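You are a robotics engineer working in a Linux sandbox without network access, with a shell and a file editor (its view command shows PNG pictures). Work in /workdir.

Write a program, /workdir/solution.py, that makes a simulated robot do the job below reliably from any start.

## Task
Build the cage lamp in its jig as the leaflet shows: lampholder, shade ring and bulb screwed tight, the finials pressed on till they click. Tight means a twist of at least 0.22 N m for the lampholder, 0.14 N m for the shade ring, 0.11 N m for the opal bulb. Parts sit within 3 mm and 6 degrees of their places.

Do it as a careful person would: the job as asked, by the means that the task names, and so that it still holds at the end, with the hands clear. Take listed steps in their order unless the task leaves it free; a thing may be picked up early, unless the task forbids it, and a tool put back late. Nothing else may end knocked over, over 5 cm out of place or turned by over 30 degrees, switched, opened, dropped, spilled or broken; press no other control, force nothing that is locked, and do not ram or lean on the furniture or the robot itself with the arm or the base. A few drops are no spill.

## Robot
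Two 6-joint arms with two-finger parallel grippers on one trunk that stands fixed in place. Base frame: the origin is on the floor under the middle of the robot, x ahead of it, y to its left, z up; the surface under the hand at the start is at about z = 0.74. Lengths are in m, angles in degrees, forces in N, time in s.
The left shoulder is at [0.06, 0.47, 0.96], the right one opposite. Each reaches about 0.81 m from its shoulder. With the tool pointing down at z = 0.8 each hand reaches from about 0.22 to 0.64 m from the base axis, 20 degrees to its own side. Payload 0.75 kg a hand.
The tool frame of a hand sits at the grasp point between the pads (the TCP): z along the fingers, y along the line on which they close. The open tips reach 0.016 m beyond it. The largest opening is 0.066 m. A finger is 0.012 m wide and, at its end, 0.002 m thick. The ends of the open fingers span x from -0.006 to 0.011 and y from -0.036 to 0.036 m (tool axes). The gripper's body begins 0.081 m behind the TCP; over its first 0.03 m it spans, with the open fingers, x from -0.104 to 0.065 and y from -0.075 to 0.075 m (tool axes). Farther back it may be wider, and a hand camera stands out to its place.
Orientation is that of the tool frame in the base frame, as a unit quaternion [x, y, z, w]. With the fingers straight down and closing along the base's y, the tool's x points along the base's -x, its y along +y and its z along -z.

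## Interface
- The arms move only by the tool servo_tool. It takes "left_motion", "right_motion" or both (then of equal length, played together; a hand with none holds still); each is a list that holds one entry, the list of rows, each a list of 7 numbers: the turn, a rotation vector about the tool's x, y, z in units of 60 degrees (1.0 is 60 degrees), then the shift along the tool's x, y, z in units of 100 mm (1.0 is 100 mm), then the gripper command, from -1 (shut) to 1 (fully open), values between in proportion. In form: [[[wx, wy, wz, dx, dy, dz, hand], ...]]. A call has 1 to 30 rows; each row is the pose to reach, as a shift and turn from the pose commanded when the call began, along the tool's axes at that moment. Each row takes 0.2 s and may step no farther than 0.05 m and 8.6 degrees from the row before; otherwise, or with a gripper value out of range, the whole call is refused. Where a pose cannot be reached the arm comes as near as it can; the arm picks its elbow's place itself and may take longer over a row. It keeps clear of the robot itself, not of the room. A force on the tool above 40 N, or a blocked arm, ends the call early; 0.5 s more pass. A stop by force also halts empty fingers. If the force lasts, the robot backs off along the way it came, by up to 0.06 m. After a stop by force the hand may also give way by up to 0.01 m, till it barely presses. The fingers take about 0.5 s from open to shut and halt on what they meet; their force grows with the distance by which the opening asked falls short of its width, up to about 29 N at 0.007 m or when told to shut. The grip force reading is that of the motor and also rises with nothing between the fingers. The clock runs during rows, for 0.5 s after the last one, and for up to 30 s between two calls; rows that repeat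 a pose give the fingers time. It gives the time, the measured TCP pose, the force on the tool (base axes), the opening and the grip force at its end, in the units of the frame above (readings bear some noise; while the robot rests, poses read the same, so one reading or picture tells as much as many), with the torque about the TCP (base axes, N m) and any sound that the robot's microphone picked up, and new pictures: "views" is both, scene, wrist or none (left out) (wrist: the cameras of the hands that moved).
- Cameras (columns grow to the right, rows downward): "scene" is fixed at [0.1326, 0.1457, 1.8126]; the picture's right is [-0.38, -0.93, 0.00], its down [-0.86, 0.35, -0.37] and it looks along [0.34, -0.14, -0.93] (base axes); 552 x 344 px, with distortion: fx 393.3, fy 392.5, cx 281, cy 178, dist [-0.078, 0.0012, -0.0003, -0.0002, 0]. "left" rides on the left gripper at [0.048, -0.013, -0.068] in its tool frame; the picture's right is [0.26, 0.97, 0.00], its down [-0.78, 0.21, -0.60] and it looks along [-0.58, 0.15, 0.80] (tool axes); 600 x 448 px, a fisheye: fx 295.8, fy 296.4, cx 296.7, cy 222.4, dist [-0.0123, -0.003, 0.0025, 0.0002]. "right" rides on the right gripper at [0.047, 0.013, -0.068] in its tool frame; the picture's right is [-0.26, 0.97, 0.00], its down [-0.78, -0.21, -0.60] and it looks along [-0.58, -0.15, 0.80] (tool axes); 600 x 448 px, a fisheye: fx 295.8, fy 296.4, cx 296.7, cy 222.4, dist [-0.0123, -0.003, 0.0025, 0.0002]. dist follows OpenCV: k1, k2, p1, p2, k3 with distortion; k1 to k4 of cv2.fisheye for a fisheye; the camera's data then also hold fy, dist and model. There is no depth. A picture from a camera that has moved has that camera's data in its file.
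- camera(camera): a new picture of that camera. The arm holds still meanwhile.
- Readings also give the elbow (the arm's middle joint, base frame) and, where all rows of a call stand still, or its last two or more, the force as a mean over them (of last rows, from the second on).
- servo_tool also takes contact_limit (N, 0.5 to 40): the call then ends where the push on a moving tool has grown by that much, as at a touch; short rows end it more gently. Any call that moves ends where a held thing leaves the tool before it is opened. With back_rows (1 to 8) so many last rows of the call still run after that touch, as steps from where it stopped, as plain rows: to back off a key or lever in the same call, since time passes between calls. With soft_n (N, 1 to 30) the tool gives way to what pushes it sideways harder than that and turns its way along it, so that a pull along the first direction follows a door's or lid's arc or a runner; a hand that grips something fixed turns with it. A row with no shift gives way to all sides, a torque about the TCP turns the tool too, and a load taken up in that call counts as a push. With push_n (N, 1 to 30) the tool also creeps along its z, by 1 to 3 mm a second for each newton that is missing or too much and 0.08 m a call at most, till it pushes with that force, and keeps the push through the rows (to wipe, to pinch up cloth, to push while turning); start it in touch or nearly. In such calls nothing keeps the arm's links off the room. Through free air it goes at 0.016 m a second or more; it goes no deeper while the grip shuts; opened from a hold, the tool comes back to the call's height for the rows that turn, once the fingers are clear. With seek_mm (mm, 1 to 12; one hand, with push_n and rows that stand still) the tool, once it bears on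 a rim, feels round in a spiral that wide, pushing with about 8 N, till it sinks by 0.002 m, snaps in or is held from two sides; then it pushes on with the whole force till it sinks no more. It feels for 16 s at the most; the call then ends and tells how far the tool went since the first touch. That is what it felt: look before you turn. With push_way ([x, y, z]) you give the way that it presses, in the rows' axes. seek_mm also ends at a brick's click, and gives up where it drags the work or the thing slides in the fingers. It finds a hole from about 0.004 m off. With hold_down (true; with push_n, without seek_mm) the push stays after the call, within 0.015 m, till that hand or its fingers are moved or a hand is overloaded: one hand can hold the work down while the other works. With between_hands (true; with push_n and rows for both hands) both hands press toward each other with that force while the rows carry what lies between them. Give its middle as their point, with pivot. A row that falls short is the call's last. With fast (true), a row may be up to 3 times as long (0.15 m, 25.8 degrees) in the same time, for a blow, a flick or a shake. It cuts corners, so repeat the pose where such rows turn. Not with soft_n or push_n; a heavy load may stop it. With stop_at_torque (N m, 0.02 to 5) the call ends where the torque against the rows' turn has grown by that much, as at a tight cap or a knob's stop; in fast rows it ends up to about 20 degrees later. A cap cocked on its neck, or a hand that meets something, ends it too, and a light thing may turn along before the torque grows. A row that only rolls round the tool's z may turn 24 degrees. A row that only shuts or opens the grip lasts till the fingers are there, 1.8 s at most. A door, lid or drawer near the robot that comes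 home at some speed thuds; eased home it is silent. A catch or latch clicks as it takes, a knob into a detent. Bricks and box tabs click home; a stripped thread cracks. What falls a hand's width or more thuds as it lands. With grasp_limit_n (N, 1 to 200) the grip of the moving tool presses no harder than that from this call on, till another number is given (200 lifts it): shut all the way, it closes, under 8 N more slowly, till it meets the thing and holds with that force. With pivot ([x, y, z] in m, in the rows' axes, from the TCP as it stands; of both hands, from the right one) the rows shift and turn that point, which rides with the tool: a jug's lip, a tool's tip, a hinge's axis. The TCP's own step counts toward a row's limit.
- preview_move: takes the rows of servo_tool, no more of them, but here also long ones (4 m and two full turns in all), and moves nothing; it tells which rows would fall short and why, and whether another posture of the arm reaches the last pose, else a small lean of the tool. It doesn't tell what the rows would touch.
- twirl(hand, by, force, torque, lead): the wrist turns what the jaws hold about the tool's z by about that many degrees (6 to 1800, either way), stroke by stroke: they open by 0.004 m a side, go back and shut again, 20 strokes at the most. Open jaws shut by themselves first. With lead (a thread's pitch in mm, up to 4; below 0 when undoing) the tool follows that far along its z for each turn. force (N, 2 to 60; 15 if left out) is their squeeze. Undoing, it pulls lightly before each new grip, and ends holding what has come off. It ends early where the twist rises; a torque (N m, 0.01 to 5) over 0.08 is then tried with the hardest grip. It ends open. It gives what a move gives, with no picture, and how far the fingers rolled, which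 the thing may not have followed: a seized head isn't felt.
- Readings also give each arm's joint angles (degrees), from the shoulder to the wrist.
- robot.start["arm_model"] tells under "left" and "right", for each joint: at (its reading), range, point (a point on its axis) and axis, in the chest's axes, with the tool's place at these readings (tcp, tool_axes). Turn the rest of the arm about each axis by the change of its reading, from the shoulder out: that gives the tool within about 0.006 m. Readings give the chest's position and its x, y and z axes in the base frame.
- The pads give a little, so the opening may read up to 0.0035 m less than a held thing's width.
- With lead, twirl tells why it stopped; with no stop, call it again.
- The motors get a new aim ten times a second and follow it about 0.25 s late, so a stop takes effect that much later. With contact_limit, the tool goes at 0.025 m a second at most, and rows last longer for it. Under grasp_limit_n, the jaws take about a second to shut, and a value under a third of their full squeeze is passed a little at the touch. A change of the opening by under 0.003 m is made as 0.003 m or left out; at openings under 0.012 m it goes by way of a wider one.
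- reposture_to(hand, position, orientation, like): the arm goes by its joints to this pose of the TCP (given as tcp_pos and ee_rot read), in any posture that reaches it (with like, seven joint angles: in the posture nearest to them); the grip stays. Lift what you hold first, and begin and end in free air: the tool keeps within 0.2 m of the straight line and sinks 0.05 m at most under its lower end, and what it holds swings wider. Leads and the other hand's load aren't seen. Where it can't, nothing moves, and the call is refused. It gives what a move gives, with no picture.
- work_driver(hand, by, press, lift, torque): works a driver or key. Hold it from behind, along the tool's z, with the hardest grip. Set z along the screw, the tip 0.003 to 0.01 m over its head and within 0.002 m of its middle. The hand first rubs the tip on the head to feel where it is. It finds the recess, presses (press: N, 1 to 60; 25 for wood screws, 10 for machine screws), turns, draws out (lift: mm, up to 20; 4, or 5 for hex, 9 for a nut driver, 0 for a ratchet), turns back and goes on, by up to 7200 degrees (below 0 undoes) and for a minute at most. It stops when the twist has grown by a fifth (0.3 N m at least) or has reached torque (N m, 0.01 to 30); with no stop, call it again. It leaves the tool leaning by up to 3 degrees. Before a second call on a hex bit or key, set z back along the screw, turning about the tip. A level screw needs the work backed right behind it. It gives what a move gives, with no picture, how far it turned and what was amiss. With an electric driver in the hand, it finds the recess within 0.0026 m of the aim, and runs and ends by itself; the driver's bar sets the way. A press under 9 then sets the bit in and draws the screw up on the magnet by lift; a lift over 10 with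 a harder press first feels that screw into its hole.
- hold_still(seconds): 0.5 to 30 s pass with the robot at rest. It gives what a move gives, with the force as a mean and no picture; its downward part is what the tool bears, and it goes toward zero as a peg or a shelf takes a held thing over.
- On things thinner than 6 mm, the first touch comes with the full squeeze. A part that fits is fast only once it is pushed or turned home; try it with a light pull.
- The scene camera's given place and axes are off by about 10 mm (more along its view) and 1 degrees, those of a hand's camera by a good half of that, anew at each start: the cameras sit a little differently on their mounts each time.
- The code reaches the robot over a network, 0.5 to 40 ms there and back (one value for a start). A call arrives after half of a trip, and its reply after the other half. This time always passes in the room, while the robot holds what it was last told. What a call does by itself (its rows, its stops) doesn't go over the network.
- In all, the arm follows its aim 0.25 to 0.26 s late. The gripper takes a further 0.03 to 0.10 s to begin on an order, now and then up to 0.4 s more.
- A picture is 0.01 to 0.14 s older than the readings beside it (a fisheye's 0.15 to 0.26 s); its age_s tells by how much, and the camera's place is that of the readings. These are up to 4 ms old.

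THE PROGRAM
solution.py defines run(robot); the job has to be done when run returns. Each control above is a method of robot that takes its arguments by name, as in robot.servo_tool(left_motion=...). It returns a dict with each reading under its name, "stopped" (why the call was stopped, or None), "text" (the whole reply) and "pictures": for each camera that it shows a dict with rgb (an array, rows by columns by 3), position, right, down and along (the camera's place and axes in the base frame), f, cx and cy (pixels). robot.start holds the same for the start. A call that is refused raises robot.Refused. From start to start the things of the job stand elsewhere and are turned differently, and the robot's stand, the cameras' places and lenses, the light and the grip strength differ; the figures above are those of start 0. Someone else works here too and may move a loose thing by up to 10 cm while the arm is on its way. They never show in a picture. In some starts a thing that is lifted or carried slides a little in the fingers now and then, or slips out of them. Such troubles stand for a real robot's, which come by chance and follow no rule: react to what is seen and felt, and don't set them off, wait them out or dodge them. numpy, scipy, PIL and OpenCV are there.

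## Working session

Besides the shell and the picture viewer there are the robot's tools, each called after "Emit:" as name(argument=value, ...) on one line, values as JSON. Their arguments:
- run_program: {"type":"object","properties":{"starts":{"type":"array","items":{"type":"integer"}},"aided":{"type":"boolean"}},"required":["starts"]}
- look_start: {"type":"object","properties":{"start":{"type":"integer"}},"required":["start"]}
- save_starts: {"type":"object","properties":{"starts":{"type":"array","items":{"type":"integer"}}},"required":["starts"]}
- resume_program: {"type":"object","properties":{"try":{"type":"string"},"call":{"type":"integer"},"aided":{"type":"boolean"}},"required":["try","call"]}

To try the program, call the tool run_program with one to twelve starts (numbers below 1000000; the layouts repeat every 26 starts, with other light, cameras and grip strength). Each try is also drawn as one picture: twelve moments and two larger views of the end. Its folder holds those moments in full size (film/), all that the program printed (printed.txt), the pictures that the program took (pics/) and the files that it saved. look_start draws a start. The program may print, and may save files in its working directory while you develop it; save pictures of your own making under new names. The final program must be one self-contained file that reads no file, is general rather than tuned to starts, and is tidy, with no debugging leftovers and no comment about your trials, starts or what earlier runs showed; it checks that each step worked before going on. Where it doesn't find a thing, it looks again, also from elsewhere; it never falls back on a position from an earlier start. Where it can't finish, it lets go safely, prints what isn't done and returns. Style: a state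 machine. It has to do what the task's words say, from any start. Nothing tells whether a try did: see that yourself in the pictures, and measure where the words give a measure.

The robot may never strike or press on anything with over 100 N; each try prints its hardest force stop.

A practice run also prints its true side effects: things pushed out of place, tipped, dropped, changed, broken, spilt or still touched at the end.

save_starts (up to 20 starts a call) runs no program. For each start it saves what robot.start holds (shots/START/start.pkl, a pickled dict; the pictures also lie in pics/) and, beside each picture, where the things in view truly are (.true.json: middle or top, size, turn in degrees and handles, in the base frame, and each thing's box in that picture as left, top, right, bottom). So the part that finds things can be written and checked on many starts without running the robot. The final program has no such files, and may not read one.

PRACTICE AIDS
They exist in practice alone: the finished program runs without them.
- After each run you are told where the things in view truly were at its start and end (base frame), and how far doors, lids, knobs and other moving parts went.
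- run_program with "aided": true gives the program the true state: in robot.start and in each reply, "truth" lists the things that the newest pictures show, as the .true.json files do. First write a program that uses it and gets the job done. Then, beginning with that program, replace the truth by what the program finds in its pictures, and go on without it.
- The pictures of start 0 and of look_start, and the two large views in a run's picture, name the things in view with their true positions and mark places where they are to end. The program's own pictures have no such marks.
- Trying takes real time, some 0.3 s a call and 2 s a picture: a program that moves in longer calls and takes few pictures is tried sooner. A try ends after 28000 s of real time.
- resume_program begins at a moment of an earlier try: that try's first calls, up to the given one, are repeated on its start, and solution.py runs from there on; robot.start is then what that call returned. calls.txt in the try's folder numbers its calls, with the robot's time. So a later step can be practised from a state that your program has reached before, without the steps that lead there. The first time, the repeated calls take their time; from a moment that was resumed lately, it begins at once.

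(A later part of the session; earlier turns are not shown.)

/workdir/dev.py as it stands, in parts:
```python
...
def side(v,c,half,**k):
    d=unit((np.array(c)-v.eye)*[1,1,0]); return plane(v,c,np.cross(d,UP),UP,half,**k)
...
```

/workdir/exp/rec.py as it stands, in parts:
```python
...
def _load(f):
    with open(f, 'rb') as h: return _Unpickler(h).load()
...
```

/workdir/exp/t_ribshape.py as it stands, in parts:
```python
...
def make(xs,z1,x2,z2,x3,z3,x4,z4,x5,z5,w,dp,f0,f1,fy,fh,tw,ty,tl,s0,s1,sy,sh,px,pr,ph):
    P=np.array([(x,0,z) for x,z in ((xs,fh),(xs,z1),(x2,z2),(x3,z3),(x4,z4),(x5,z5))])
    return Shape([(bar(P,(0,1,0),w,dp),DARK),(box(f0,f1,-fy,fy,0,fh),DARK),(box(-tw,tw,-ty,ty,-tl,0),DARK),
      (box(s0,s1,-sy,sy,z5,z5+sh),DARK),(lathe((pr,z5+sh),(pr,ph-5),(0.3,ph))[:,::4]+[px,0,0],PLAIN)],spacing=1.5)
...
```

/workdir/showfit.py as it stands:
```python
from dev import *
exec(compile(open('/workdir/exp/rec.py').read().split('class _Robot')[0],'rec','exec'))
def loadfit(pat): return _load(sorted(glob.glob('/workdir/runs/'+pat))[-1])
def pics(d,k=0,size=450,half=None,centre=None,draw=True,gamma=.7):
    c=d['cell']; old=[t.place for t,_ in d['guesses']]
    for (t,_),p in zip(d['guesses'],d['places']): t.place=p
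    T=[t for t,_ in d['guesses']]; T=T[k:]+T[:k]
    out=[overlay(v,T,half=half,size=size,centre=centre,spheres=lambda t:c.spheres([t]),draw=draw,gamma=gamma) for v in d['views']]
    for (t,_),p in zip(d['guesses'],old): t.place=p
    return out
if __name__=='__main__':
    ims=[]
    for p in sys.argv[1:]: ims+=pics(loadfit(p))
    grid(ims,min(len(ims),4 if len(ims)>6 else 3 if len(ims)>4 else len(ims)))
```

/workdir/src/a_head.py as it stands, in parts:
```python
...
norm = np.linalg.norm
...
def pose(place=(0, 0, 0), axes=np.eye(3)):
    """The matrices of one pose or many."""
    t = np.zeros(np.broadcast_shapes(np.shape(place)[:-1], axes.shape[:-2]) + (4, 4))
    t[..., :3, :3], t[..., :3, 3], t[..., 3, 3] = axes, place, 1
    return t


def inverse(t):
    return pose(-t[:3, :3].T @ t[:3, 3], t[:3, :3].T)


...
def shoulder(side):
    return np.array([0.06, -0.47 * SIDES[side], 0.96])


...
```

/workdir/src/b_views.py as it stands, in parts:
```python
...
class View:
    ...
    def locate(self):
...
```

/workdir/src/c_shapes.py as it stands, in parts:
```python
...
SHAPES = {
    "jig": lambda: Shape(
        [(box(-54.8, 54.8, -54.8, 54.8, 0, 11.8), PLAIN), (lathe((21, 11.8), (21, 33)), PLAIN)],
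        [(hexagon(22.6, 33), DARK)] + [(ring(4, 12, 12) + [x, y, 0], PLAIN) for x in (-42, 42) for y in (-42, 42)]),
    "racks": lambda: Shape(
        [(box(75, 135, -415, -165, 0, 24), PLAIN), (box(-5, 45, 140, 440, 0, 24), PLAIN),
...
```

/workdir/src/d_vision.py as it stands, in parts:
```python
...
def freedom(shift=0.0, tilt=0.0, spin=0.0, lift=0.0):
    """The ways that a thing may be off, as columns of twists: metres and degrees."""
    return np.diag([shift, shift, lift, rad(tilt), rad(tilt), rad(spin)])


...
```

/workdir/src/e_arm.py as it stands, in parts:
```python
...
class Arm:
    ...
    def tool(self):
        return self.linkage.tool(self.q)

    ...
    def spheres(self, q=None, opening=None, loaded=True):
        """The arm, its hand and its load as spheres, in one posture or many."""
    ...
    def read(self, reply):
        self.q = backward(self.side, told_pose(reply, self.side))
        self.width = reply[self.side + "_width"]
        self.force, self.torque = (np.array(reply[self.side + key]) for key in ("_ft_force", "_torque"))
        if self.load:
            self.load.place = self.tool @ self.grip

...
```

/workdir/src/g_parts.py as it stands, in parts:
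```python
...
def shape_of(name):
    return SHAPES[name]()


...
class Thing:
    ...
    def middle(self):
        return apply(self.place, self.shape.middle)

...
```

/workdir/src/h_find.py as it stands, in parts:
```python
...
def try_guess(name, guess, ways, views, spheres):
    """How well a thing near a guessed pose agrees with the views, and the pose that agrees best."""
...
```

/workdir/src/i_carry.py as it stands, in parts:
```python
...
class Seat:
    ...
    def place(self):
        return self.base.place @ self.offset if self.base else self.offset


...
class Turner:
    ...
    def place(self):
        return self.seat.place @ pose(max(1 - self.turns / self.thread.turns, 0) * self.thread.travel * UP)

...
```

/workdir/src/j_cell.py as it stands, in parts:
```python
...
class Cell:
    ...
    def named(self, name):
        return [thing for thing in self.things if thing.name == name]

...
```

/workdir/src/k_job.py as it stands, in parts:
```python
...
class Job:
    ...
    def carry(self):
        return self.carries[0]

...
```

```bash
cd /workdir && export OMP_NUM_THREADS=1 && cat > t.py <<'E'
from showfit import *
from showfit import _load
for r in (0,4,8,10):
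  for f in sorted(glob.glob('/workdir/runs/014_start%d/ck/0*'%r))[1:]:
    j,s=_load(f)
    for a in j.cell.arms:
        e=np.degrees(a.aim-a.middle-a.q)
        if (np.abs(e)>[.7,1.3,.9,.9,.9,.9]).any() and not (r==4 and f[-22:]>'4/ck/0167') and 'tighten' not in f: print(r,f.split('/')[-1],a.side[0],np.degrees(a.q),e)
E
python t.py | cut -c1-150 | head -40; sed -n '/^FETCH sleeve/,/call 168/p' runs/014_start4/log.txt | cut -c1-250
```

```text
0 0180_58_screw.pkl r [ 39.68  40.73  61.19  19.56  64.3  -52.19] [-0.05  0.34  0.68 -0.38 -0.47 -0.97]
0 0312_92_release.pkl l [ 47.59  37.53  69.12 -33.36  21.25  -0.42] [ 0.62  0.14  0.62 -1.26 -0.21  1.26]
0 0379_15_recover.pkl l [ 56.64  29.19  89.21 -67.09  36.69 -62.82] [ 0.81 -0.3   0.8  -0.45  0.26 -0.1 ]
0 0405_23_recover.pkl l [ 60.34  33.17  91.27 -88.62  47.12 -39.59] [ 0.71 -0.21  0.62  0.19  0.22 -1.01]
4 0075_25_grasp.pkl l [ 47.7   37.85  81.21   8.65  21.84 -18.26] [-0.06 -0.12  0.06  0.88 -0.09 -0.91]
4 0083_28_insert.pkl l [ 47.61  37.53  83.68  24.07  15.92 -35.36] [-0.25 -0.24  0.04  0.96 -0.31 -0.8 ]
4 0156_48_verify.pkl r [ 47.77  34.38  69.   -22.96  59.77  53.07] [-0.21  1.07 -3.    0.59  2.94  1.85]
4 0156_49_choose.pkl r [ 47.77  34.38  69.   -22.96  59.77  53.07] [-0.21  1.07 -3.    0.59  2.94  1.85]
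4 0156_50_fetch.pkl r [ 47.77  34.38  69.   -22.96  59.77  53.07] [-0.21  1.07 -3.    0.59  2.94  1.85]
4 0159_51_grasp.pkl r [ 54.35  26.85 103.84 -34.35  36.7   74.68] [ 0.82  0.53 -2.31  1.85  2.72  1.76]
4 0165_52_bring.pkl r [ 51.8   30.12 102.55 -36.73  32.96  72.  ] [ 0.6  -0.17 -1.64  2.58  2.8   1.03]
4 0166_53_align.pkl r [ 39.02  32.69  68.77   1.87  52.48 -10.49] [-0.01  0.01 -0.59 -0.46  0.94  3.54]
4 0168_54_insert.pkl r [ 39.02  32.7   68.77   1.92  52.55 -10.56] [-0.02 -0.01 -0.6  -0.5   0.88  3.6 ]
4 0176_56_verify.pkl r [ 38.01  29.83  82.27   4.06  39.69 -16.75] [ 0.33 -0.64  0.05 -0.76  0.6   4.33]
4 0176_57_choose.pkl r [ 38.01  29.83  82.27   4.06  39.69 -16.75] [ 0.33 -0.64  0.05 -0.76  0.6   4.33]
4 0186_61_search.pkl r [  1.12  62.17  30.29   9.48  82.46 -81.97] [-0.72 -7.11 13.72  0.64 -6.02  0.97]
8 0112_36_recover.pkl r [ 44.31  48.19  53.1   39.37  61.89 -74.21] [ 0.24 -0.16  0.98 -0.61 -0.37  0.05]
8 0134_44_recover.pkl r [ 43.76  50.13  49.29  39.    64.98 -72.06] [ 0.15 -0.2   1.13 -0.05 -0.44 -0.28]
8 0146_48_recover.pkl r [ 43.17  51.    48.09  40.26  65.89 -72.43] [-0.05 -0.32  1.16 -0.02 -0.4  -0.51]
10 0053_13_recover.pkl r [66.07 34.27 94.25  2.59 53.11  6.59] [-0.21  3.35 -0.05 -0.05 -4.97 -0.49]
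10 0055_14_search.pkl r [65.77 27.47 90.43  2.75 65.69  6.35] [-0.13  1.59  1.89 -0.08 -5.5  -0.22]
10 0060_15_choose.pkl r [74.21 26.68 81.57 16.52 74.18 86.76] [-0.25  0.44  2.99 -0.01 -5.53 -1.64]
10 0060_16_fetch.pkl r [74.21 26.68 81.57 16.52 74.18 86.76] [-0.25  0.44  2.99 -0.01 -5.53 -1.64]
10 0062_17_grasp.pkl r [66.   29.92 92.74  2.67 60.08  6.15] [-0.22  1.82  0.61 -0.14 -5.3  -0.13]
10 0067_18_recover.pkl r [65.97 33.22 94.1   2.31 59.37  6.41] [ -0.15   4.4    0.06   0.22 -11.21  -0.36]
10 0067_19_search.pkl r [65.97 33.22 94.1   2.31 59.37  6.41] [ -0.15   4.4    0.06   0.22 -11.21  -0.36]
10 0072_20_choose.pkl r [73.75 27.57 77.08 16.46 82.18 88.08] [  0.14  -0.18   7.47   0.05 -13.51  -3.02]
10 0072_21_fetch.pkl r [73.75 27.57 77.08 16.46 82.18 88.08] [  0.14  -0.18   7.47   0.05 -13.51  -3.02]
10 0074_22_grasp.pkl r [65.93 29.52 90.72  2.37 67.15  6.19] [ -0.16   2.23   2.61   0.15 -12.36  -0.18]
10 0079_23_recover.pkl r [65.67 30.16 91.53  2.37 78.56  5.77] [  0.18   7.44   2.62   0.16 -30.44   0.32]
10 0079_24_search.pkl r [65.67 30.16 91.53  2.37 78.56  5.77] [  0.18   7.44   2.62   0.16 -30.44   0.32]
10 0082_25_recover.pkl r [ 72.5   43.24  40.13  23.68 125.48  99.54] [  -5.15  -28.93   53.47  -25.59  -42.26 -121.4 ]
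10 0082_26_search.pkl r [ 72.5   43.24  40.13  23.68 125.48  99.54] [  -5.15  -28.93   53.47  -25.59  -42.26 -121.4 ]
FETCH sleeve (call 156, 399s, cpu 27)
  159 402.0s servo r12  hold[-0.9 -7.6 -46.4][-0.8 -0.8 -3.0] w62.2 F[-0 0 -3] T[0.14 -0.09 0.11]  
  160 camera right
  FIT 0160_15_sleeve 1 sleeve 0.71/142 d[-2.5 -0.4 0.0][0.0 0.0 0.0] e[0.9 0.9 0.0 0.0 0.0 0.0] drift [0.1 -0.0 -2.2]
GRASP sleeve (call 159, 402s, cpu 27)
  161 404.6s servo r10  hold[-2.3 -5.6 4.4][-0.8 -1.3 -3.2] w62.2 F[-1 -1 -1] T[0.16 -0.08 0.10]  
  162 406.3s servo r6  hold[-1.6 -7.1 4.6][-0.6 -0.9 -2.5] w62.2 F[1 1 -1] T[-0.12 0.10 -0.11]  
  163 407.9s servo r5  hold[-1.1 -6.4 4.6][-0.8 -0.8 -2.9] w62.2 F[0 0 -1] T[-0.07 0.06 -0.06]  
  164 409.3s servo r1 grasp_limit_n=200  hold[-1.5 -6.1 4.3][-0.9 -0.8 -2.8] w42.2 F[-1 -2 0] T[0.20 -0.10 0.10]  
  165 411.5s servo r8  seat[-106.7 -36.3 -53.8][-0.6 -1.4 -37.9] w42.2 F[5 6 -4] T[-0.12 0.16 -0.14]  
BRING sleeve (call 165, 412s, cpu 27)
  166 417.6s servo r26  seat[0.3 0.7 79.2][-0.5 -1.0 3.1] w42.2 F[5 3 1] T[-0.05 0.20 -0.02]  
ALIGN sleeve (call 166, 418s, cpu 28)
  167 camera right
  168 423.7s servo l27   w66.0 F[-0 -1 -1] T[-0.11 -0.17 0.13]  
  169 camera left
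  FIT 0169_16_sleeve 2 sleeve 0.71/191 d[-0.3 1.6 0.9][-0.5 0.9 -0.0] e[0.2 0.1 0.2 0.2 0.2 0.0] | lampholder 0.67/192 d[0.4 0.1 2.0][0.7 -0.5 -0.0] e[0.2 0.1 0.2 0.3 0.3 0.0] | jig 0.60 | hub 0.77 drift [-0.4 -0.1 -2.4 1.2 2.0 -1.5]
INSERT sleeve (call 168, 424s, cpu 28)
```

```bash
cd /workdir && sed -n '/^SCREW lampholder/,/^FETCH sleeve/p' runs/014_start4/log.txt | cut -c1-330 | sed -n '1,14p;48,80p'
```

```text
SCREW lampholder (call 105, 246s, cpu 26)
  106 247.4s servo r1  hold[3.7 -3.2 -2.0][-0.1 -1.1 -0.3] w56.2 F[4 2 2] T[-0.02 0.22 0.04]  
  107 249.3s servo r7  hold[7.7 -3.6 -48.5][-0.5 -0.7 -0.1] w56.2 F[-4 -2 -4] T[0.16 -0.04 0.01]  
  108 255.2s servo l27   w66.0 F[0 -1 2] T[0.01 0.14 -0.01]  
  109 258.6s servo r14  hold[1.6 5.9 -43.0][5.7 0.0 14.0] w56.2 F[4 3 -2] T[-0.05 -0.13 -0.03]  
  110 260.9s servo r9  hold[2.8 1.3 5.1][5.6 0.2 14.1] w56.2 F[-1 -1 -3] T[0.04 -0.20 -0.06]  
TIGHTEN lampholder (call 110, 261s, cpu 26)
  111 262.4s servo r1 grasp_limit_n=200  hold[2.7 0.9 4.8][5.7 0.2 14.2] w37.0 F[3 2 -0] T[0.13 0.13 -0.08]  
  112 270.8s servo r21 stop_at_torque=0.08  hold[2.9 -0.3 5.6][67.0 -0.3 151.3] w37.0 F[-8 -10 0] T[0.73 -0.33 0.13]  
  113 272.1s servo r1  hold[2.9 -0.3 5.4][67.1 -0.4 151.6] w55.9 F[-5 -6 -0] T[0.22 -0.03 0.10]  
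  114 276.9s servo r21  hold[2.1 1.1 2.4][5.9 0.3 14.0] w55.9 F[-16 -10 -1] T[0.09 -0.03 -0.11]  
TIGHTEN lampholder (call 114, 277s, cpu 26)
  115 277.8s servo r1 grasp_limit_n=200  hold[2.0 0.8 1.9][6.0 0.3 13.9] w36.7 F[0 0 3] T[-0.19 0.40 0.08]  
  116 282.5s servo r21 stop_at_torque=0.08  hold[1.8 -1.2 2.9][67.3 -0.6 150.9] w36.7 F[-7 -9 -0] T[0.59 -0.23 0.14]  
  143 371.5s servo r1 grasp_limit_n=200  hold[4.6 -0.3 5.4][6.0 0.1 13.7] w37.0 F[6 3 3] T[-0.20 0.12 0.05]  
  144 376.6s servo r21 stop_at_torque=0.08  hold[4.3 -1.1 6.9][67.3 -0.2 151.0] w37.0 F[-7 -9 1] T[0.50 -0.10 0.08]  
  145 378.4s servo r1  hold[4.2 -1.1 6.7][67.4 -0.0 151.0] w55.9 F[-6 -8 -2] T[0.22 0.00 0.12]  
  146 383.3s servo r21  hold[3.7 0.7 6.2][6.0 0.3 14.0] w55.9 F[-16 -10 -2] T[0.01 -0.19 -0.11]  
TIGHTEN lampholder (call 146, 383s, cpu 27)
  147 384.7s servo r1 grasp_limit_n=200  hold[4.0 0.1 6.0][6.0 0.3 14.0] w37.0 F[-8 -5 1] T[-0.10 -0.16 -0.06]  
  148 390.4s servo r21 stop_at_torque=0.08  hold[5.4 -2.6 6.6][47.3 -0.2 107.3] w37.0 F[6 7 4] T[-0.23 0.19 -0.30] stopped in row 16 (right hand): the torque grew by the amount asked; the commanded pose is now the measured one  stopped in row 16 (right hand): the torque grew by the amount asked; the commanded pose is now the mea
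  149 391.2s repos r  hold[5.6 -2.5 6.5][47.4 -0.3 107.4] w37.0 F[4 4 3] T[-0.15 0.27 -0.10]  
  SETBACK the right arm was stopped: stopped in row 16 (right hand): the torque grew by the amount asked; the commanded pose is now the measured one
  150 392.0s servo r1  hold[4.4 -0.8 7.1][49.6 0.1 111.6] w37.0 F[-5 -6 2] T[0.68 -0.09 0.39]  
  151 392.7s servo r1  hold[4.3 -1.1 7.1][51.5 0.7 115.5] w37.0 F[-5 -7 1] T[0.57 0.00 0.49]  
  152 393.4s servo r1  hold[4.3 -1.0 7.0][53.5 1.0 119.5] w37.2 F[-6 -8 2] T[0.49 0.01 0.60]  
  153 394.2s servo r1  hold[3.9 -0.7 7.0][55.8 1.6 123.4] w37.2 F[-6 -8 3] T[0.34 0.02 0.70]  
  154 395.9s servo r1  hold[3.9 -1.8 7.1][55.9 1.2 123.2] w56.2 F[5 7 1] T[-0.09 0.18 -0.10]  right hand out of reach, approached as far as the arm can: row 1 (row 1: the arm can't take that pose from this posture; short by 0.0 m and 3.0 degrees) 
  155 396.6s servo r1  hold[3.9 -1.7 7.1][55.9 1.2 123.2] w56.2 F[5 6 0] T[-0.13 0.19 -0.05]  
  156 398.6s servo r7  hold[-28.6 14.4 -23.4][55.7 1.3 120.0] w56.2 F[8 10 0] T[-0.18 0.11 -0.06]  
VERIFY lampholder (call 156, 399s, cpu 27)
  157 camera left
  158 camera right
  FIT 0158_14_lampholder 2 lampholder 0.79/136 d[-1.0 -0.3 -0.8][-0.3 0.1 -0.0] e[0.6 0.3 0.8 0.2 0.3 0.0] | jig 0.59 drift [0.0 0.0 0.0 -0.1 1.4 -1.2]
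CHOOSE lampholder (call 156, 399s, cpu 27)
  PLAN sleeve right cost 0.8 lean 23>23
FETCH sleeve (call 156, 399s, cpu 27)
```

```bash
cd /workdir && export OMP_NUM_THREADS=1 && cat > t.py <<'E'
from showfit import *
from showfit import _load
for r in (0,8):
  prev=None
  for f in sorted(glob.glob('/workdir/runs/014_start%d/ck/0*'%r))[3:]:
    j,s=_load(f)
    if s in('bring','align','verify','grasp') and j.carries and prev:
        k=j.cell.arms.index(j.carry.arm); a=j.carry.arm; b=prev.cell.arms[k]
        e=np.degrees(a.aim-a.q); d=np.degrees(a.q-b.q)
        print(r,f.split('/')[-1][:4],s[:5].ljust(5),j.carry.thing.name[:4].ljust(4),a.side[0],'r%.2f'%norm((a.tool[:3,3]-shoulder(a.side))[:2]),'q2 %3.0f q4 %3.0f'%tuple(np.degrees(a.q[1:3])),'d %5.1f %5.1f %5.1f'%tuple(d[[1,2,4]]),'aim-q %5.2f %5.2f %5.2f'%tuple(e[[1,2,4]]),'mid %5.2f %5.2f %5.2f'%tuple(np.degrees(a.middle[[1,2,4]])))
    prev=j
E
python t.py | cut -c1-150 | sort -k3,3 -s | head -90
```

```text
0 0032 align cord r r0.59 q2  48 q4  58 d  -4.6   6.7 -14.6 aim-q -1.13 -0.83  0.24 mid -1.04 -0.56  0.05
0 0050 align coll r r0.59 q2  45 q4  54 d  19.0 -53.7  33.0 aim-q -0.99 -0.83  0.08 mid -1.00 -0.56  0.04
0 0069 align hub  r r0.58 q2  30 q4  85 d -30.9  38.5  -7.5 aim-q -1.20 -0.77  0.01 mid -1.18 -0.61  0.01
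0 0089 align lamp r r0.59 q2  42 q4  59 d   9.1 -30.0  28.6 aim-q -1.19 -0.64  0.06 mid -1.11 -0.63  0.04
0 0154 align slee r r0.59 q2  34 q4  66 d   0.7 -29.2  19.5 aim-q -0.88 -1.16  0.22 mid -0.99 -0.77  0.10
0 0172 align shad r r0.59 q2  39 q4  59 d  -4.5 -14.4   2.4 aim-q -1.10 -0.10 -0.64 mid -1.08 -0.53  0.04
0 0233 align bulb r r0.59 q2  31 q4  73 d  26.3 -79.4  24.4 aim-q -1.16 -0.50 -0.31 mid -1.03 -0.31 -0.03
0 0300 align rib  l r0.67 q2  34 q4  69 d  13.0 -33.3 -33.1 aim-q -1.08 -0.21 -0.21 mid -1.04 -0.32 -0.11
0 0334 align rib  r r0.61 q2  34 q4  75 d  -3.5  12.4 -39.0 aim-q -1.31 -0.39 -0.06 mid -1.23 -0.41 -0.01
0 0356 align rib  l r0.59 q2  26 q4  87 d -20.4  22.2 -56.3 aim-q -0.92 -0.28 -0.04 mid -1.21 -0.19 -0.07
0 0369 align rib  l r0.59 q2  27 q4  86 d   0.0  -0.3   0.3 aim-q -1.18  0.07 -0.08 mid -1.14 -0.13 -0.08
0 0381 align rib  l r0.59 q2  29 q4  87 d   0.4  -1.1   3.5 aim-q -0.88 -0.29 -0.14 mid -1.02 -0.17 -0.09
0 0394 align rib  l r0.59 q2  31 q4  88 d  -0.1  -0.1   0.1 aim-q -1.17 -0.15  0.08 mid -1.01 -0.21 -0.05
0 0408 align rib  l r0.59 q2  33 q4  88 d   0.7  -2.1   3.6 aim-q -0.88 -0.06  0.08 mid -0.94 -0.17 -0.02
8 0036 align cord r r0.63 q2  48 q4  59 d -10.0  16.7 -37.9 aim-q -1.08 -0.47 -0.54 mid -1.26 -0.39 -0.01
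8 0063 align coll l r0.56 q2  39 q4  67 d   3.8 -25.9  17.7 aim-q -1.06 -0.57 -0.07 mid -1.01 -0.54  0.03
8 0082 align hub  r r0.62 q2  43 q4  57 d  15.6 -46.5  17.9 aim-q -1.34 -0.80 -0.02 mid -1.12 -0.41 -0.02
8 0101 align lamp r r0.63 q2  48 q4  52 d  12.8 -37.5  21.0 aim-q -1.17 -0.45 -0.07 mid -1.15 -0.43 -0.03
8 0114 align lamp r r0.63 q2  48 q4  53 d  -0.2   0.9  -0.4 aim-q -1.55 -1.31  0.34 mid -1.26 -0.56 -0.01
8 0125 align lamp r r0.63 q2  49 q4  50 d  -0.2   0.3   0.5 aim-q -1.60 -0.70 -0.38 mid -1.36 -0.59 -0.03
8 0136 align lamp r r0.63 q2  50 q4  48 d   0.0   0.2   0.0 aim-q -1.85 -0.37 -0.13 mid -1.51 -0.54 -0.04
8 0148 align lamp r r0.63 q2  51 q4  47 d  -0.1   1.0  -0.8 aim-q -1.83 -0.64  0.39 mid -1.50 -0.62  0.01
0 0031 bring cord r r0.56 q2  53 q4  51 d   2.0   0.1  -1.3 aim-q -1.61 -0.79  0.02 mid -1.00 -0.49  0.03
0 0048 bring coll r r0.44 q2  26 q4 108 d   3.3  -1.9  -0.7 aim-q -1.01 -0.45 -0.14 mid -1.00 -0.49  0.04
0 0068 bring hub  r r0.69 q2  61 q4  46 d   8.8 -13.6   5.3 aim-q -2.15 -0.95  0.11 mid -1.17 -0.57  0.01
0 0087 bring lamp r r0.54 q2  33 q4  89 d   4.5  -5.0   0.6 aim-q -1.27 -0.78  0.21 mid -1.07 -0.63  0.03
0 0153 bring slee r r0.51 q2  33 q4  96 d   3.4  -3.3  -0.3 aim-q -1.29 -0.62  0.00 mid -1.04 -0.69  0.09
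0 0171 bring shad r r0.53 q2  44 q4  73 d   1.2   0.5  -2.2 aim-q -1.44 -0.51  0.04 mid -1.07 -0.60  0.06
0 0231 bring bulb r r0.24 q2   4 q4 152 d   0.5  -0.7  -5.4 aim-q -0.18 -0.18  0.16 mid -0.98 -0.27 -0.01
0 0297 bring rib  l r0.49 q2  21 q4 102 d   0.8  -3.4  -3.5 aim-q -1.19 -0.23  0.01 mid -1.02 -0.34 -0.10
0 0322 bring rib  l r0.56 q2  37 q4  91 d   3.6  -5.6  -1.0 aim-q -1.29  0.02 -0.10 mid -0.99 -0.16 -0.13
0 0333 bring rib  r r0.54 q2  37 q4  63 d   1.1   4.4  -6.4 aim-q -1.47 -0.57  0.12 mid -1.19 -0.41 -0.01
0 0353 bring rib  l r0.50 q2  47 q4  65 d  -3.4   6.0  -3.9 aim-q -1.66 -0.47  0.15 mid -1.34 -0.17 -0.08
0 0368 bring rib  l r0.59 q2  27 q4  87 d  -0.9  -1.0   1.1 aim-q -1.33 -0.09 -0.09 mid -1.12 -0.18 -0.08
0 0380 bring rib  l r0.59 q2  28 q4  88 d  -0.9  -1.0   0.5 aim-q -1.40 -0.03  0.14 mid -1.07 -0.14 -0.09
0 0392 bring rib  l r0.59 q2  31 q4  88 d  -0.8  -0.5   0.2 aim-q -1.27 -0.30  0.03 mid -0.94 -0.22 -0.07
0 0406 bring rib  l r0.59 q2  32 q4  91 d  -1.1  -0.6  -0.2 aim-q -1.32 -0.01  0.15 mid -0.97 -0.20 -0.03
8 0033 bring cord r r0.56 q2  58 q4  42 d   1.2   0.8  -0.8 aim-q -2.18  0.09 -0.33 mid -1.34 -0.37  0.01
8 0062 bring coll l r0.49 q2  35 q4  93 d   2.6  -1.4  -0.8 aim-q -1.34 -0.22 -0.37 mid -0.99 -0.53  0.04
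8 0080 bring hub  r r0.47 q2  27 q4 104 d   3.8  -3.5  -0.4 aim-q -1.63 -0.27 -0.53 mid -1.03 -0.34 -0.02
8 0099 bring lamp r r0.55 q2  35 q4  89 d   3.5  -5.1  -0.2 aim-q -1.63 -0.11 -0.21 mid -1.14 -0.43 -0.03
8 0113 bring lamp r r0.63 q2  48 q4  52 d  -0.1  -1.0   1.3 aim-q -1.64 -0.59  0.09 mid -1.13 -0.48 -0.03
8 0124 bring lamp r r0.63 q2  49 q4  50 d  -0.0  -1.4   1.5 aim-q -1.80 -0.34 -0.05 mid -1.26 -0.56 -0.01
8 0135 bring lamp r r0.63 q2  50 q4  48 d  -0.1  -1.5   1.3 aim-q -1.77 -0.36  0.19 mid -1.36 -0.59 -0.03
8 0147 bring lamp r r0.63 q2  51 q4  46 d  -0.1  -2.1   1.8 aim-q -1.82  0.11 -0.28 mid -1.36 -0.62 -0.02
0 0027 grasp cord r r0.56 q2  51 q4  51 d  40.8 -26.1 -20.5 aim-q -1.16 -0.48 -0.01 mid -1.00 -0.43  0.01
0 0043 grasp coll r r0.43 q2  23 q4 110 d -22.5  49.4 -26.4 aim-q -0.72 -0.60  0.16 mid -0.95 -0.58  0.05
0 0063 grasp hub  r r0.66 q2  52 q4  60 d   6.4  -0.9 -27.2 aim-q -1.24 -0.26 -0.34 mid -1.15 -0.50  0.01
0 0083 grasp lamp r r0.52 q2  28 q4  94 d   1.1   0.4   9.5 aim-q -0.96 -0.62  0.22 mid -1.14 -0.62  0.01
0 0149 grasp slee r r0.49 q2  29 q4  99 d  -8.3  35.5 -27.8 aim-q -1.10 -0.34  0.06 mid -1.06 -0.69  0.06
0 0167 grasp shad r r0.52 q2  43 q4  72 d  11.0  -4.7  19.9 aim-q -1.22 -0.19 -0.07 mid -1.10 -0.64  0.07
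0 0225 grasp bulb r r0.23 q2   4 q4 153 d -32.3  89.3 -29.1 aim-q -0.92 -0.05  0.07 mid -1.04 -0.39  0.00
0 0291 grasp rib  l r0.47 q2  20 q4 105 d  48.0  -8.5 -32.4 aim-q -1.05 -0.20  0.08 mid -0.65 -0.39 -0.08
0 0318 grasp rib  l r0.54 q2  33 q4  96 d   5.2  15.8  16.3 aim-q -0.97  0.21 -0.29 mid -1.04 -0.19 -0.15
0 0325 grasp rib  r r0.53 q2  36 q4  58 d  63.9 -56.0   0.3 aim-q -0.72 -0.54 -0.14 mid -0.72 -0.45 -0.02
0 0347 grasp rib  l r0.51 q2  50 q4  59 d  -1.4   6.1  28.4 aim-q -1.29 -0.04  0.01 mid -1.13 -0.04 -0.11
8 0027 grasp cord r r0.57 q2  57 q4  42 d  47.0 -35.7 -13.1 aim-q -1.30 -0.24  0.11 mid -1.00 -0.46  0.05
8 0058 grasp coll l r0.48 q2  32 q4  94 d   0.6  25.6 -38.7 aim-q -1.04 -0.48  0.28 mid -1.04 -0.48  0.02
8 0076 grasp hub  r r0.46 q2  23 q4 107 d   6.3   2.4   5.4 aim-q -1.02 -0.53  0.15 mid -1.05 -0.35 -0.04
8 0094 grasp lamp r r0.52 q2  31 q4  94 d  -8.3  27.6  -6.2 aim-q -1.36 -0.33  0.09 mid -1.27 -0.42 -0.01
0 0040 verif cord r r0.58 q2  46 q4  60 d  -5.9   2.4   3.3 aim-q -1.33 -0.75  0.10 mid -1.05 -0.58  0.04
0 0060 verif coll r r0.58 q2  45 q4  60 d  -5.5   1.5   4.1 aim-q -1.78  0.07 -0.39 mid -1.11 -0.56  0.03
0 0080 verif hub  r r0.56 q2  27 q4  94 d  -8.7   6.4   1.7 aim-q -1.15 -0.39 -0.00 mid -1.21 -0.62 -0.02
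0 0146 verif lamp r r0.58 q2  38 q4  63 d -15.0  20.3 -15.7 aim-q -1.34 -0.55 -0.08 mid -1.04 -0.76  0.06
0 0164 verif slee r r0.57 q2  32 q4  77 d  -6.8   3.4   3.7 aim-q -1.48 -0.37 -0.02 mid -1.05 -0.72  0.08
0 0221 verif shad r r0.57 q2  36 q4  64 d -16.4  22.7 -16.8 aim-q -1.41 -0.42 -0.35 mid -1.10 -0.47 -0.00
0 0288 verif bulb r r0.58 q2  38 q4  52 d  -7.3   6.0  -1.8 aim-q -1.41 -0.68  0.12 mid -1.05 -0.38 -0.01
0 0314 verif rib  l r0.64 q2  28 q4  81 d  -9.6  11.5  -0.6 aim-q -1.15 -0.31 -0.10 mid -1.08 -0.27 -0.14
0 0343 verif rib  r r0.59 q2  30 q4  81 d  -7.2   6.3   3.1 aim-q -1.06 -0.73  0.01 mid -1.19 -0.49  0.00
8 0046 verif cord r r0.61 q2  43 q4  68 d  -8.1   7.1   1.3 aim-q -1.58 -0.61  0.09 mid -1.33 -0.34 -0.04
8 0073 verif coll l r0.55 q2  39 q4  73 d  -5.9   1.9   4.1 aim-q -1.20 -0.77  0.19 mid -1.12 -0.43 -0.02
8 0091 verif hub  r r0.61 q2  40 q4  67 d  -7.3   5.9   1.6 aim-q -1.81 -0.08 -0.30 mid -1.23 -0.45 -0.03
```

```bash
cd /workdir && export OMP_NUM_THREADS=1 && cat > t.py <<'E'
from tune import *
from showfit import _load
exec(open('exp/t_ribshape.py').read().split('p0=dict')[0].split('from tune import *')[1])
p=pickle.load(open('x.pkl','rb')); p.update(ty=1.8,tw=4.7,pr=1.8,xs=-.5)
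S=make(**p); SHAPES['rib']=lambda:S; shape_of.cache_clear()
for r in (0,4,8):
    j,_=_load(glob.glob('runs/014_start%d/ck/0025_01*'%r)[0]); c=j.cell
    d=_load(glob.glob('runs/014_start%d/survey*'%r)[0]); V=d['views']
    for v in V:
        v.linkage=[a for a in c.arms if a.side==v.linkage.side][0].linkage; v.locate()
    home=c.named('racks')[0].place; out=[]
    for t in c.named('rib'):
        s,pl=try_guess('rib',t.place@pose((-.0035,0,0)),freedom(.001,1,1,.001),V,c.spheres([t])); m=inverse(home)@pl
        out.append(np.r_[s,m[:3,3]*1e3,np.degrees(m[:2,2])])
    print(np.array(out).mean(0),np.array(out).std(0))
E
python t.py; grep -n "" exp/t_find.py | head -30; grep -n -i "left the tool" -B6 -A3 runs/008_start19/log.txt | cut -c1-260
```

```text
[  0.83  19.75 289.69  26.03   4.08   0.11] [ 0.01  0.13 85.02  0.29  0.05  0.1 ]
[  0.83  19.4  289.33  26.09   4.05  -0.  ] [ 0.01  0.22 85.19  0.58  0.11  0.08]
[  0.82  19.51 290.14  26.42   3.99   0.08] [ 0.02  0.07 85.53  0.17  0.04  0.09]
1:from dev import *
2:NAMES={'cord grip':'cord grip','collar':'lamp collar','hub':'slotted hub','sleeve':'brass sleeve','hoop':'cage hoop','lampholder':'lampholder','shade ring':'shade ring','bulb':'opal bulb','finial':'brass finial','rib':'cage rib'}
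3:adopt0=Cell.adopt
4:def adopt(s,name,found,count=1):
5:    out.append(name+' '+' '.join('%.2f%s'%(a,'L' if p[2,2]<.5 else '') for a,p in found)); adopt0(s,name,found,count)
6:Cell.adopt=adopt
7:for n in RUNS[int(sys.argv[1])::int(sys.argv[2])]:
8:    f,V=survey(n,False); t0=time.time(); out=[]
9:    c=Cell.__new__(Cell); c.arms=f.arms; c.things=[]; c.take_stock(V)
10:    T=truth(n); J=c.jig.place; r0=[t['centre'] for t in T if t['name']=='cage rib']
11:    print(n,'%.0fs'%(time.time()-t0),len(c.things),' | '.join(out))
12:    P=[];Q=[];N=[]
13:    for t in T:
14:        for th in c.things:
15:            if NAMES.get(th.name)==t['name'] and norm(th.middle-t['centre'])<.022: P.append(th.middle); Q.append(t['centre']); N.append(th.name)
16:    P,Q=np.array(P),np.array(Q); k=np.array([x not in('rib','hoop','bulb') for x in N]); a,b=P[k]-P[k].mean(0),Q[k]-Q[k].mean(0); yaw=np.arctan2((a[:,0]*b[:,1]-a[:,1]*b[:,0]).sum(),(a[:,:2]*b[:,:2]).sum())
17:    E=(P-P[k].mean(0))@rot(2,yaw).T+Q[k].mean(0)-Q
18:    print('   ',len(T),len(N),' '.join('%s(%.0f,%.0f,%.0f)'%(x[:4],*e) for x,e in zip(N,E*1e3)))
19:    pickle.dump([(t.name,t.place) for t in c.things],open('shots/%d/found.pkl'%n,'wb'))
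99-  68 camera right
100-  FIT 0068_8_hub 1 hub 0.77/235 d[-0.1 2.4 0.0][0.0 0.0 -0.0] e[0.9 0.9 0.0 0.0 0.0 0.2] drift [-0.0 0.0 -0.2]
101-GRASP hub (call 67, 151s, cpu 21)
102-  69 153.2s servo r10  hold[-1.7 -1.1 -2.7][0.3 -0.4 0.3] w46.6 F[-2 -1 -1] T[0.00 -0.24 -0.07]  right joints allow a turn about the tool's z of: [240.0, -110.0]
103-  70 154.6s servo r4  hold[0.0 0.3 -1.1][-0.1 -0.1 -0.2] w46.6 F[-5 -2 -1] T[0.03 -0.23 -0.13]  right joints allow a turn about the tool's z of: [240.0, -110.0]
104-  71 156.0s servo r1 grasp_limit_n=200  hold[0.1 -0.3 -1.2][0.1 0.1 -0.0] w30.2 F[-2 -1 -0] T[0.15 0.10 -0.04]  right joints allow a turn about the tool's z of: [240.0, -110.0]
105:  72 158.0s servo r7  seat[-13.7 -141.8 -23.2][-0.0 0.8 30.8] w0.0 F[2 1 -0] T[-0.15 0.13 0.08] stopped in row 6 (right hand): the held thing left the tool; the commanded pose is now the measured one right joints allow a turn about the tool's z of: [230.0,
106-  73 158.7s repos r  seat[-14.3 -142.0 -23.3][0.1 1.0 30.9] w0.0 F[-6 -2 -0] T[0.09 -0.24 -0.07]  
107:  SETBACK the right arm was stopped: stopped in row 6 (right hand): the held thing left the tool; the commanded pose is now the measured one
108-Traceback (most recent call last):
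109-  File "solution.py", line 1807, in run
110-    job = _R['job'] = Job(r); job.run(job.survey)
--
123-    ~~~~~~~~~~~^^^^^^^^^^^^^^^^^^^^^^^^^^^^^^^^^^^^^^^^^^^^^^^^^^^^^^^^^^^^^^^^^^^^^^^^^^^^
124-  File "solution.py", line 804, in follow
125-    self.play(aims + aims[-1:] * 2 + [path[-1] + self.middle], **options)
126-    ~~~~~~~~~^^^^^^^^^^^^^^^^^^^^^^^^^^^^^^^^^^^^^^^^^^^^^^^^^^^^^^^^^^^^
127-  File "solution.py", line 790, in play
128-    raise Setback(f"the {self.side} arm was stopped: {reply['stopped']}")
129:<run_path>.Setback: the right arm was stopped: stopped in row 6 (right hand): the held thing left the tool; the commanded pose is now the measured one
130-
```

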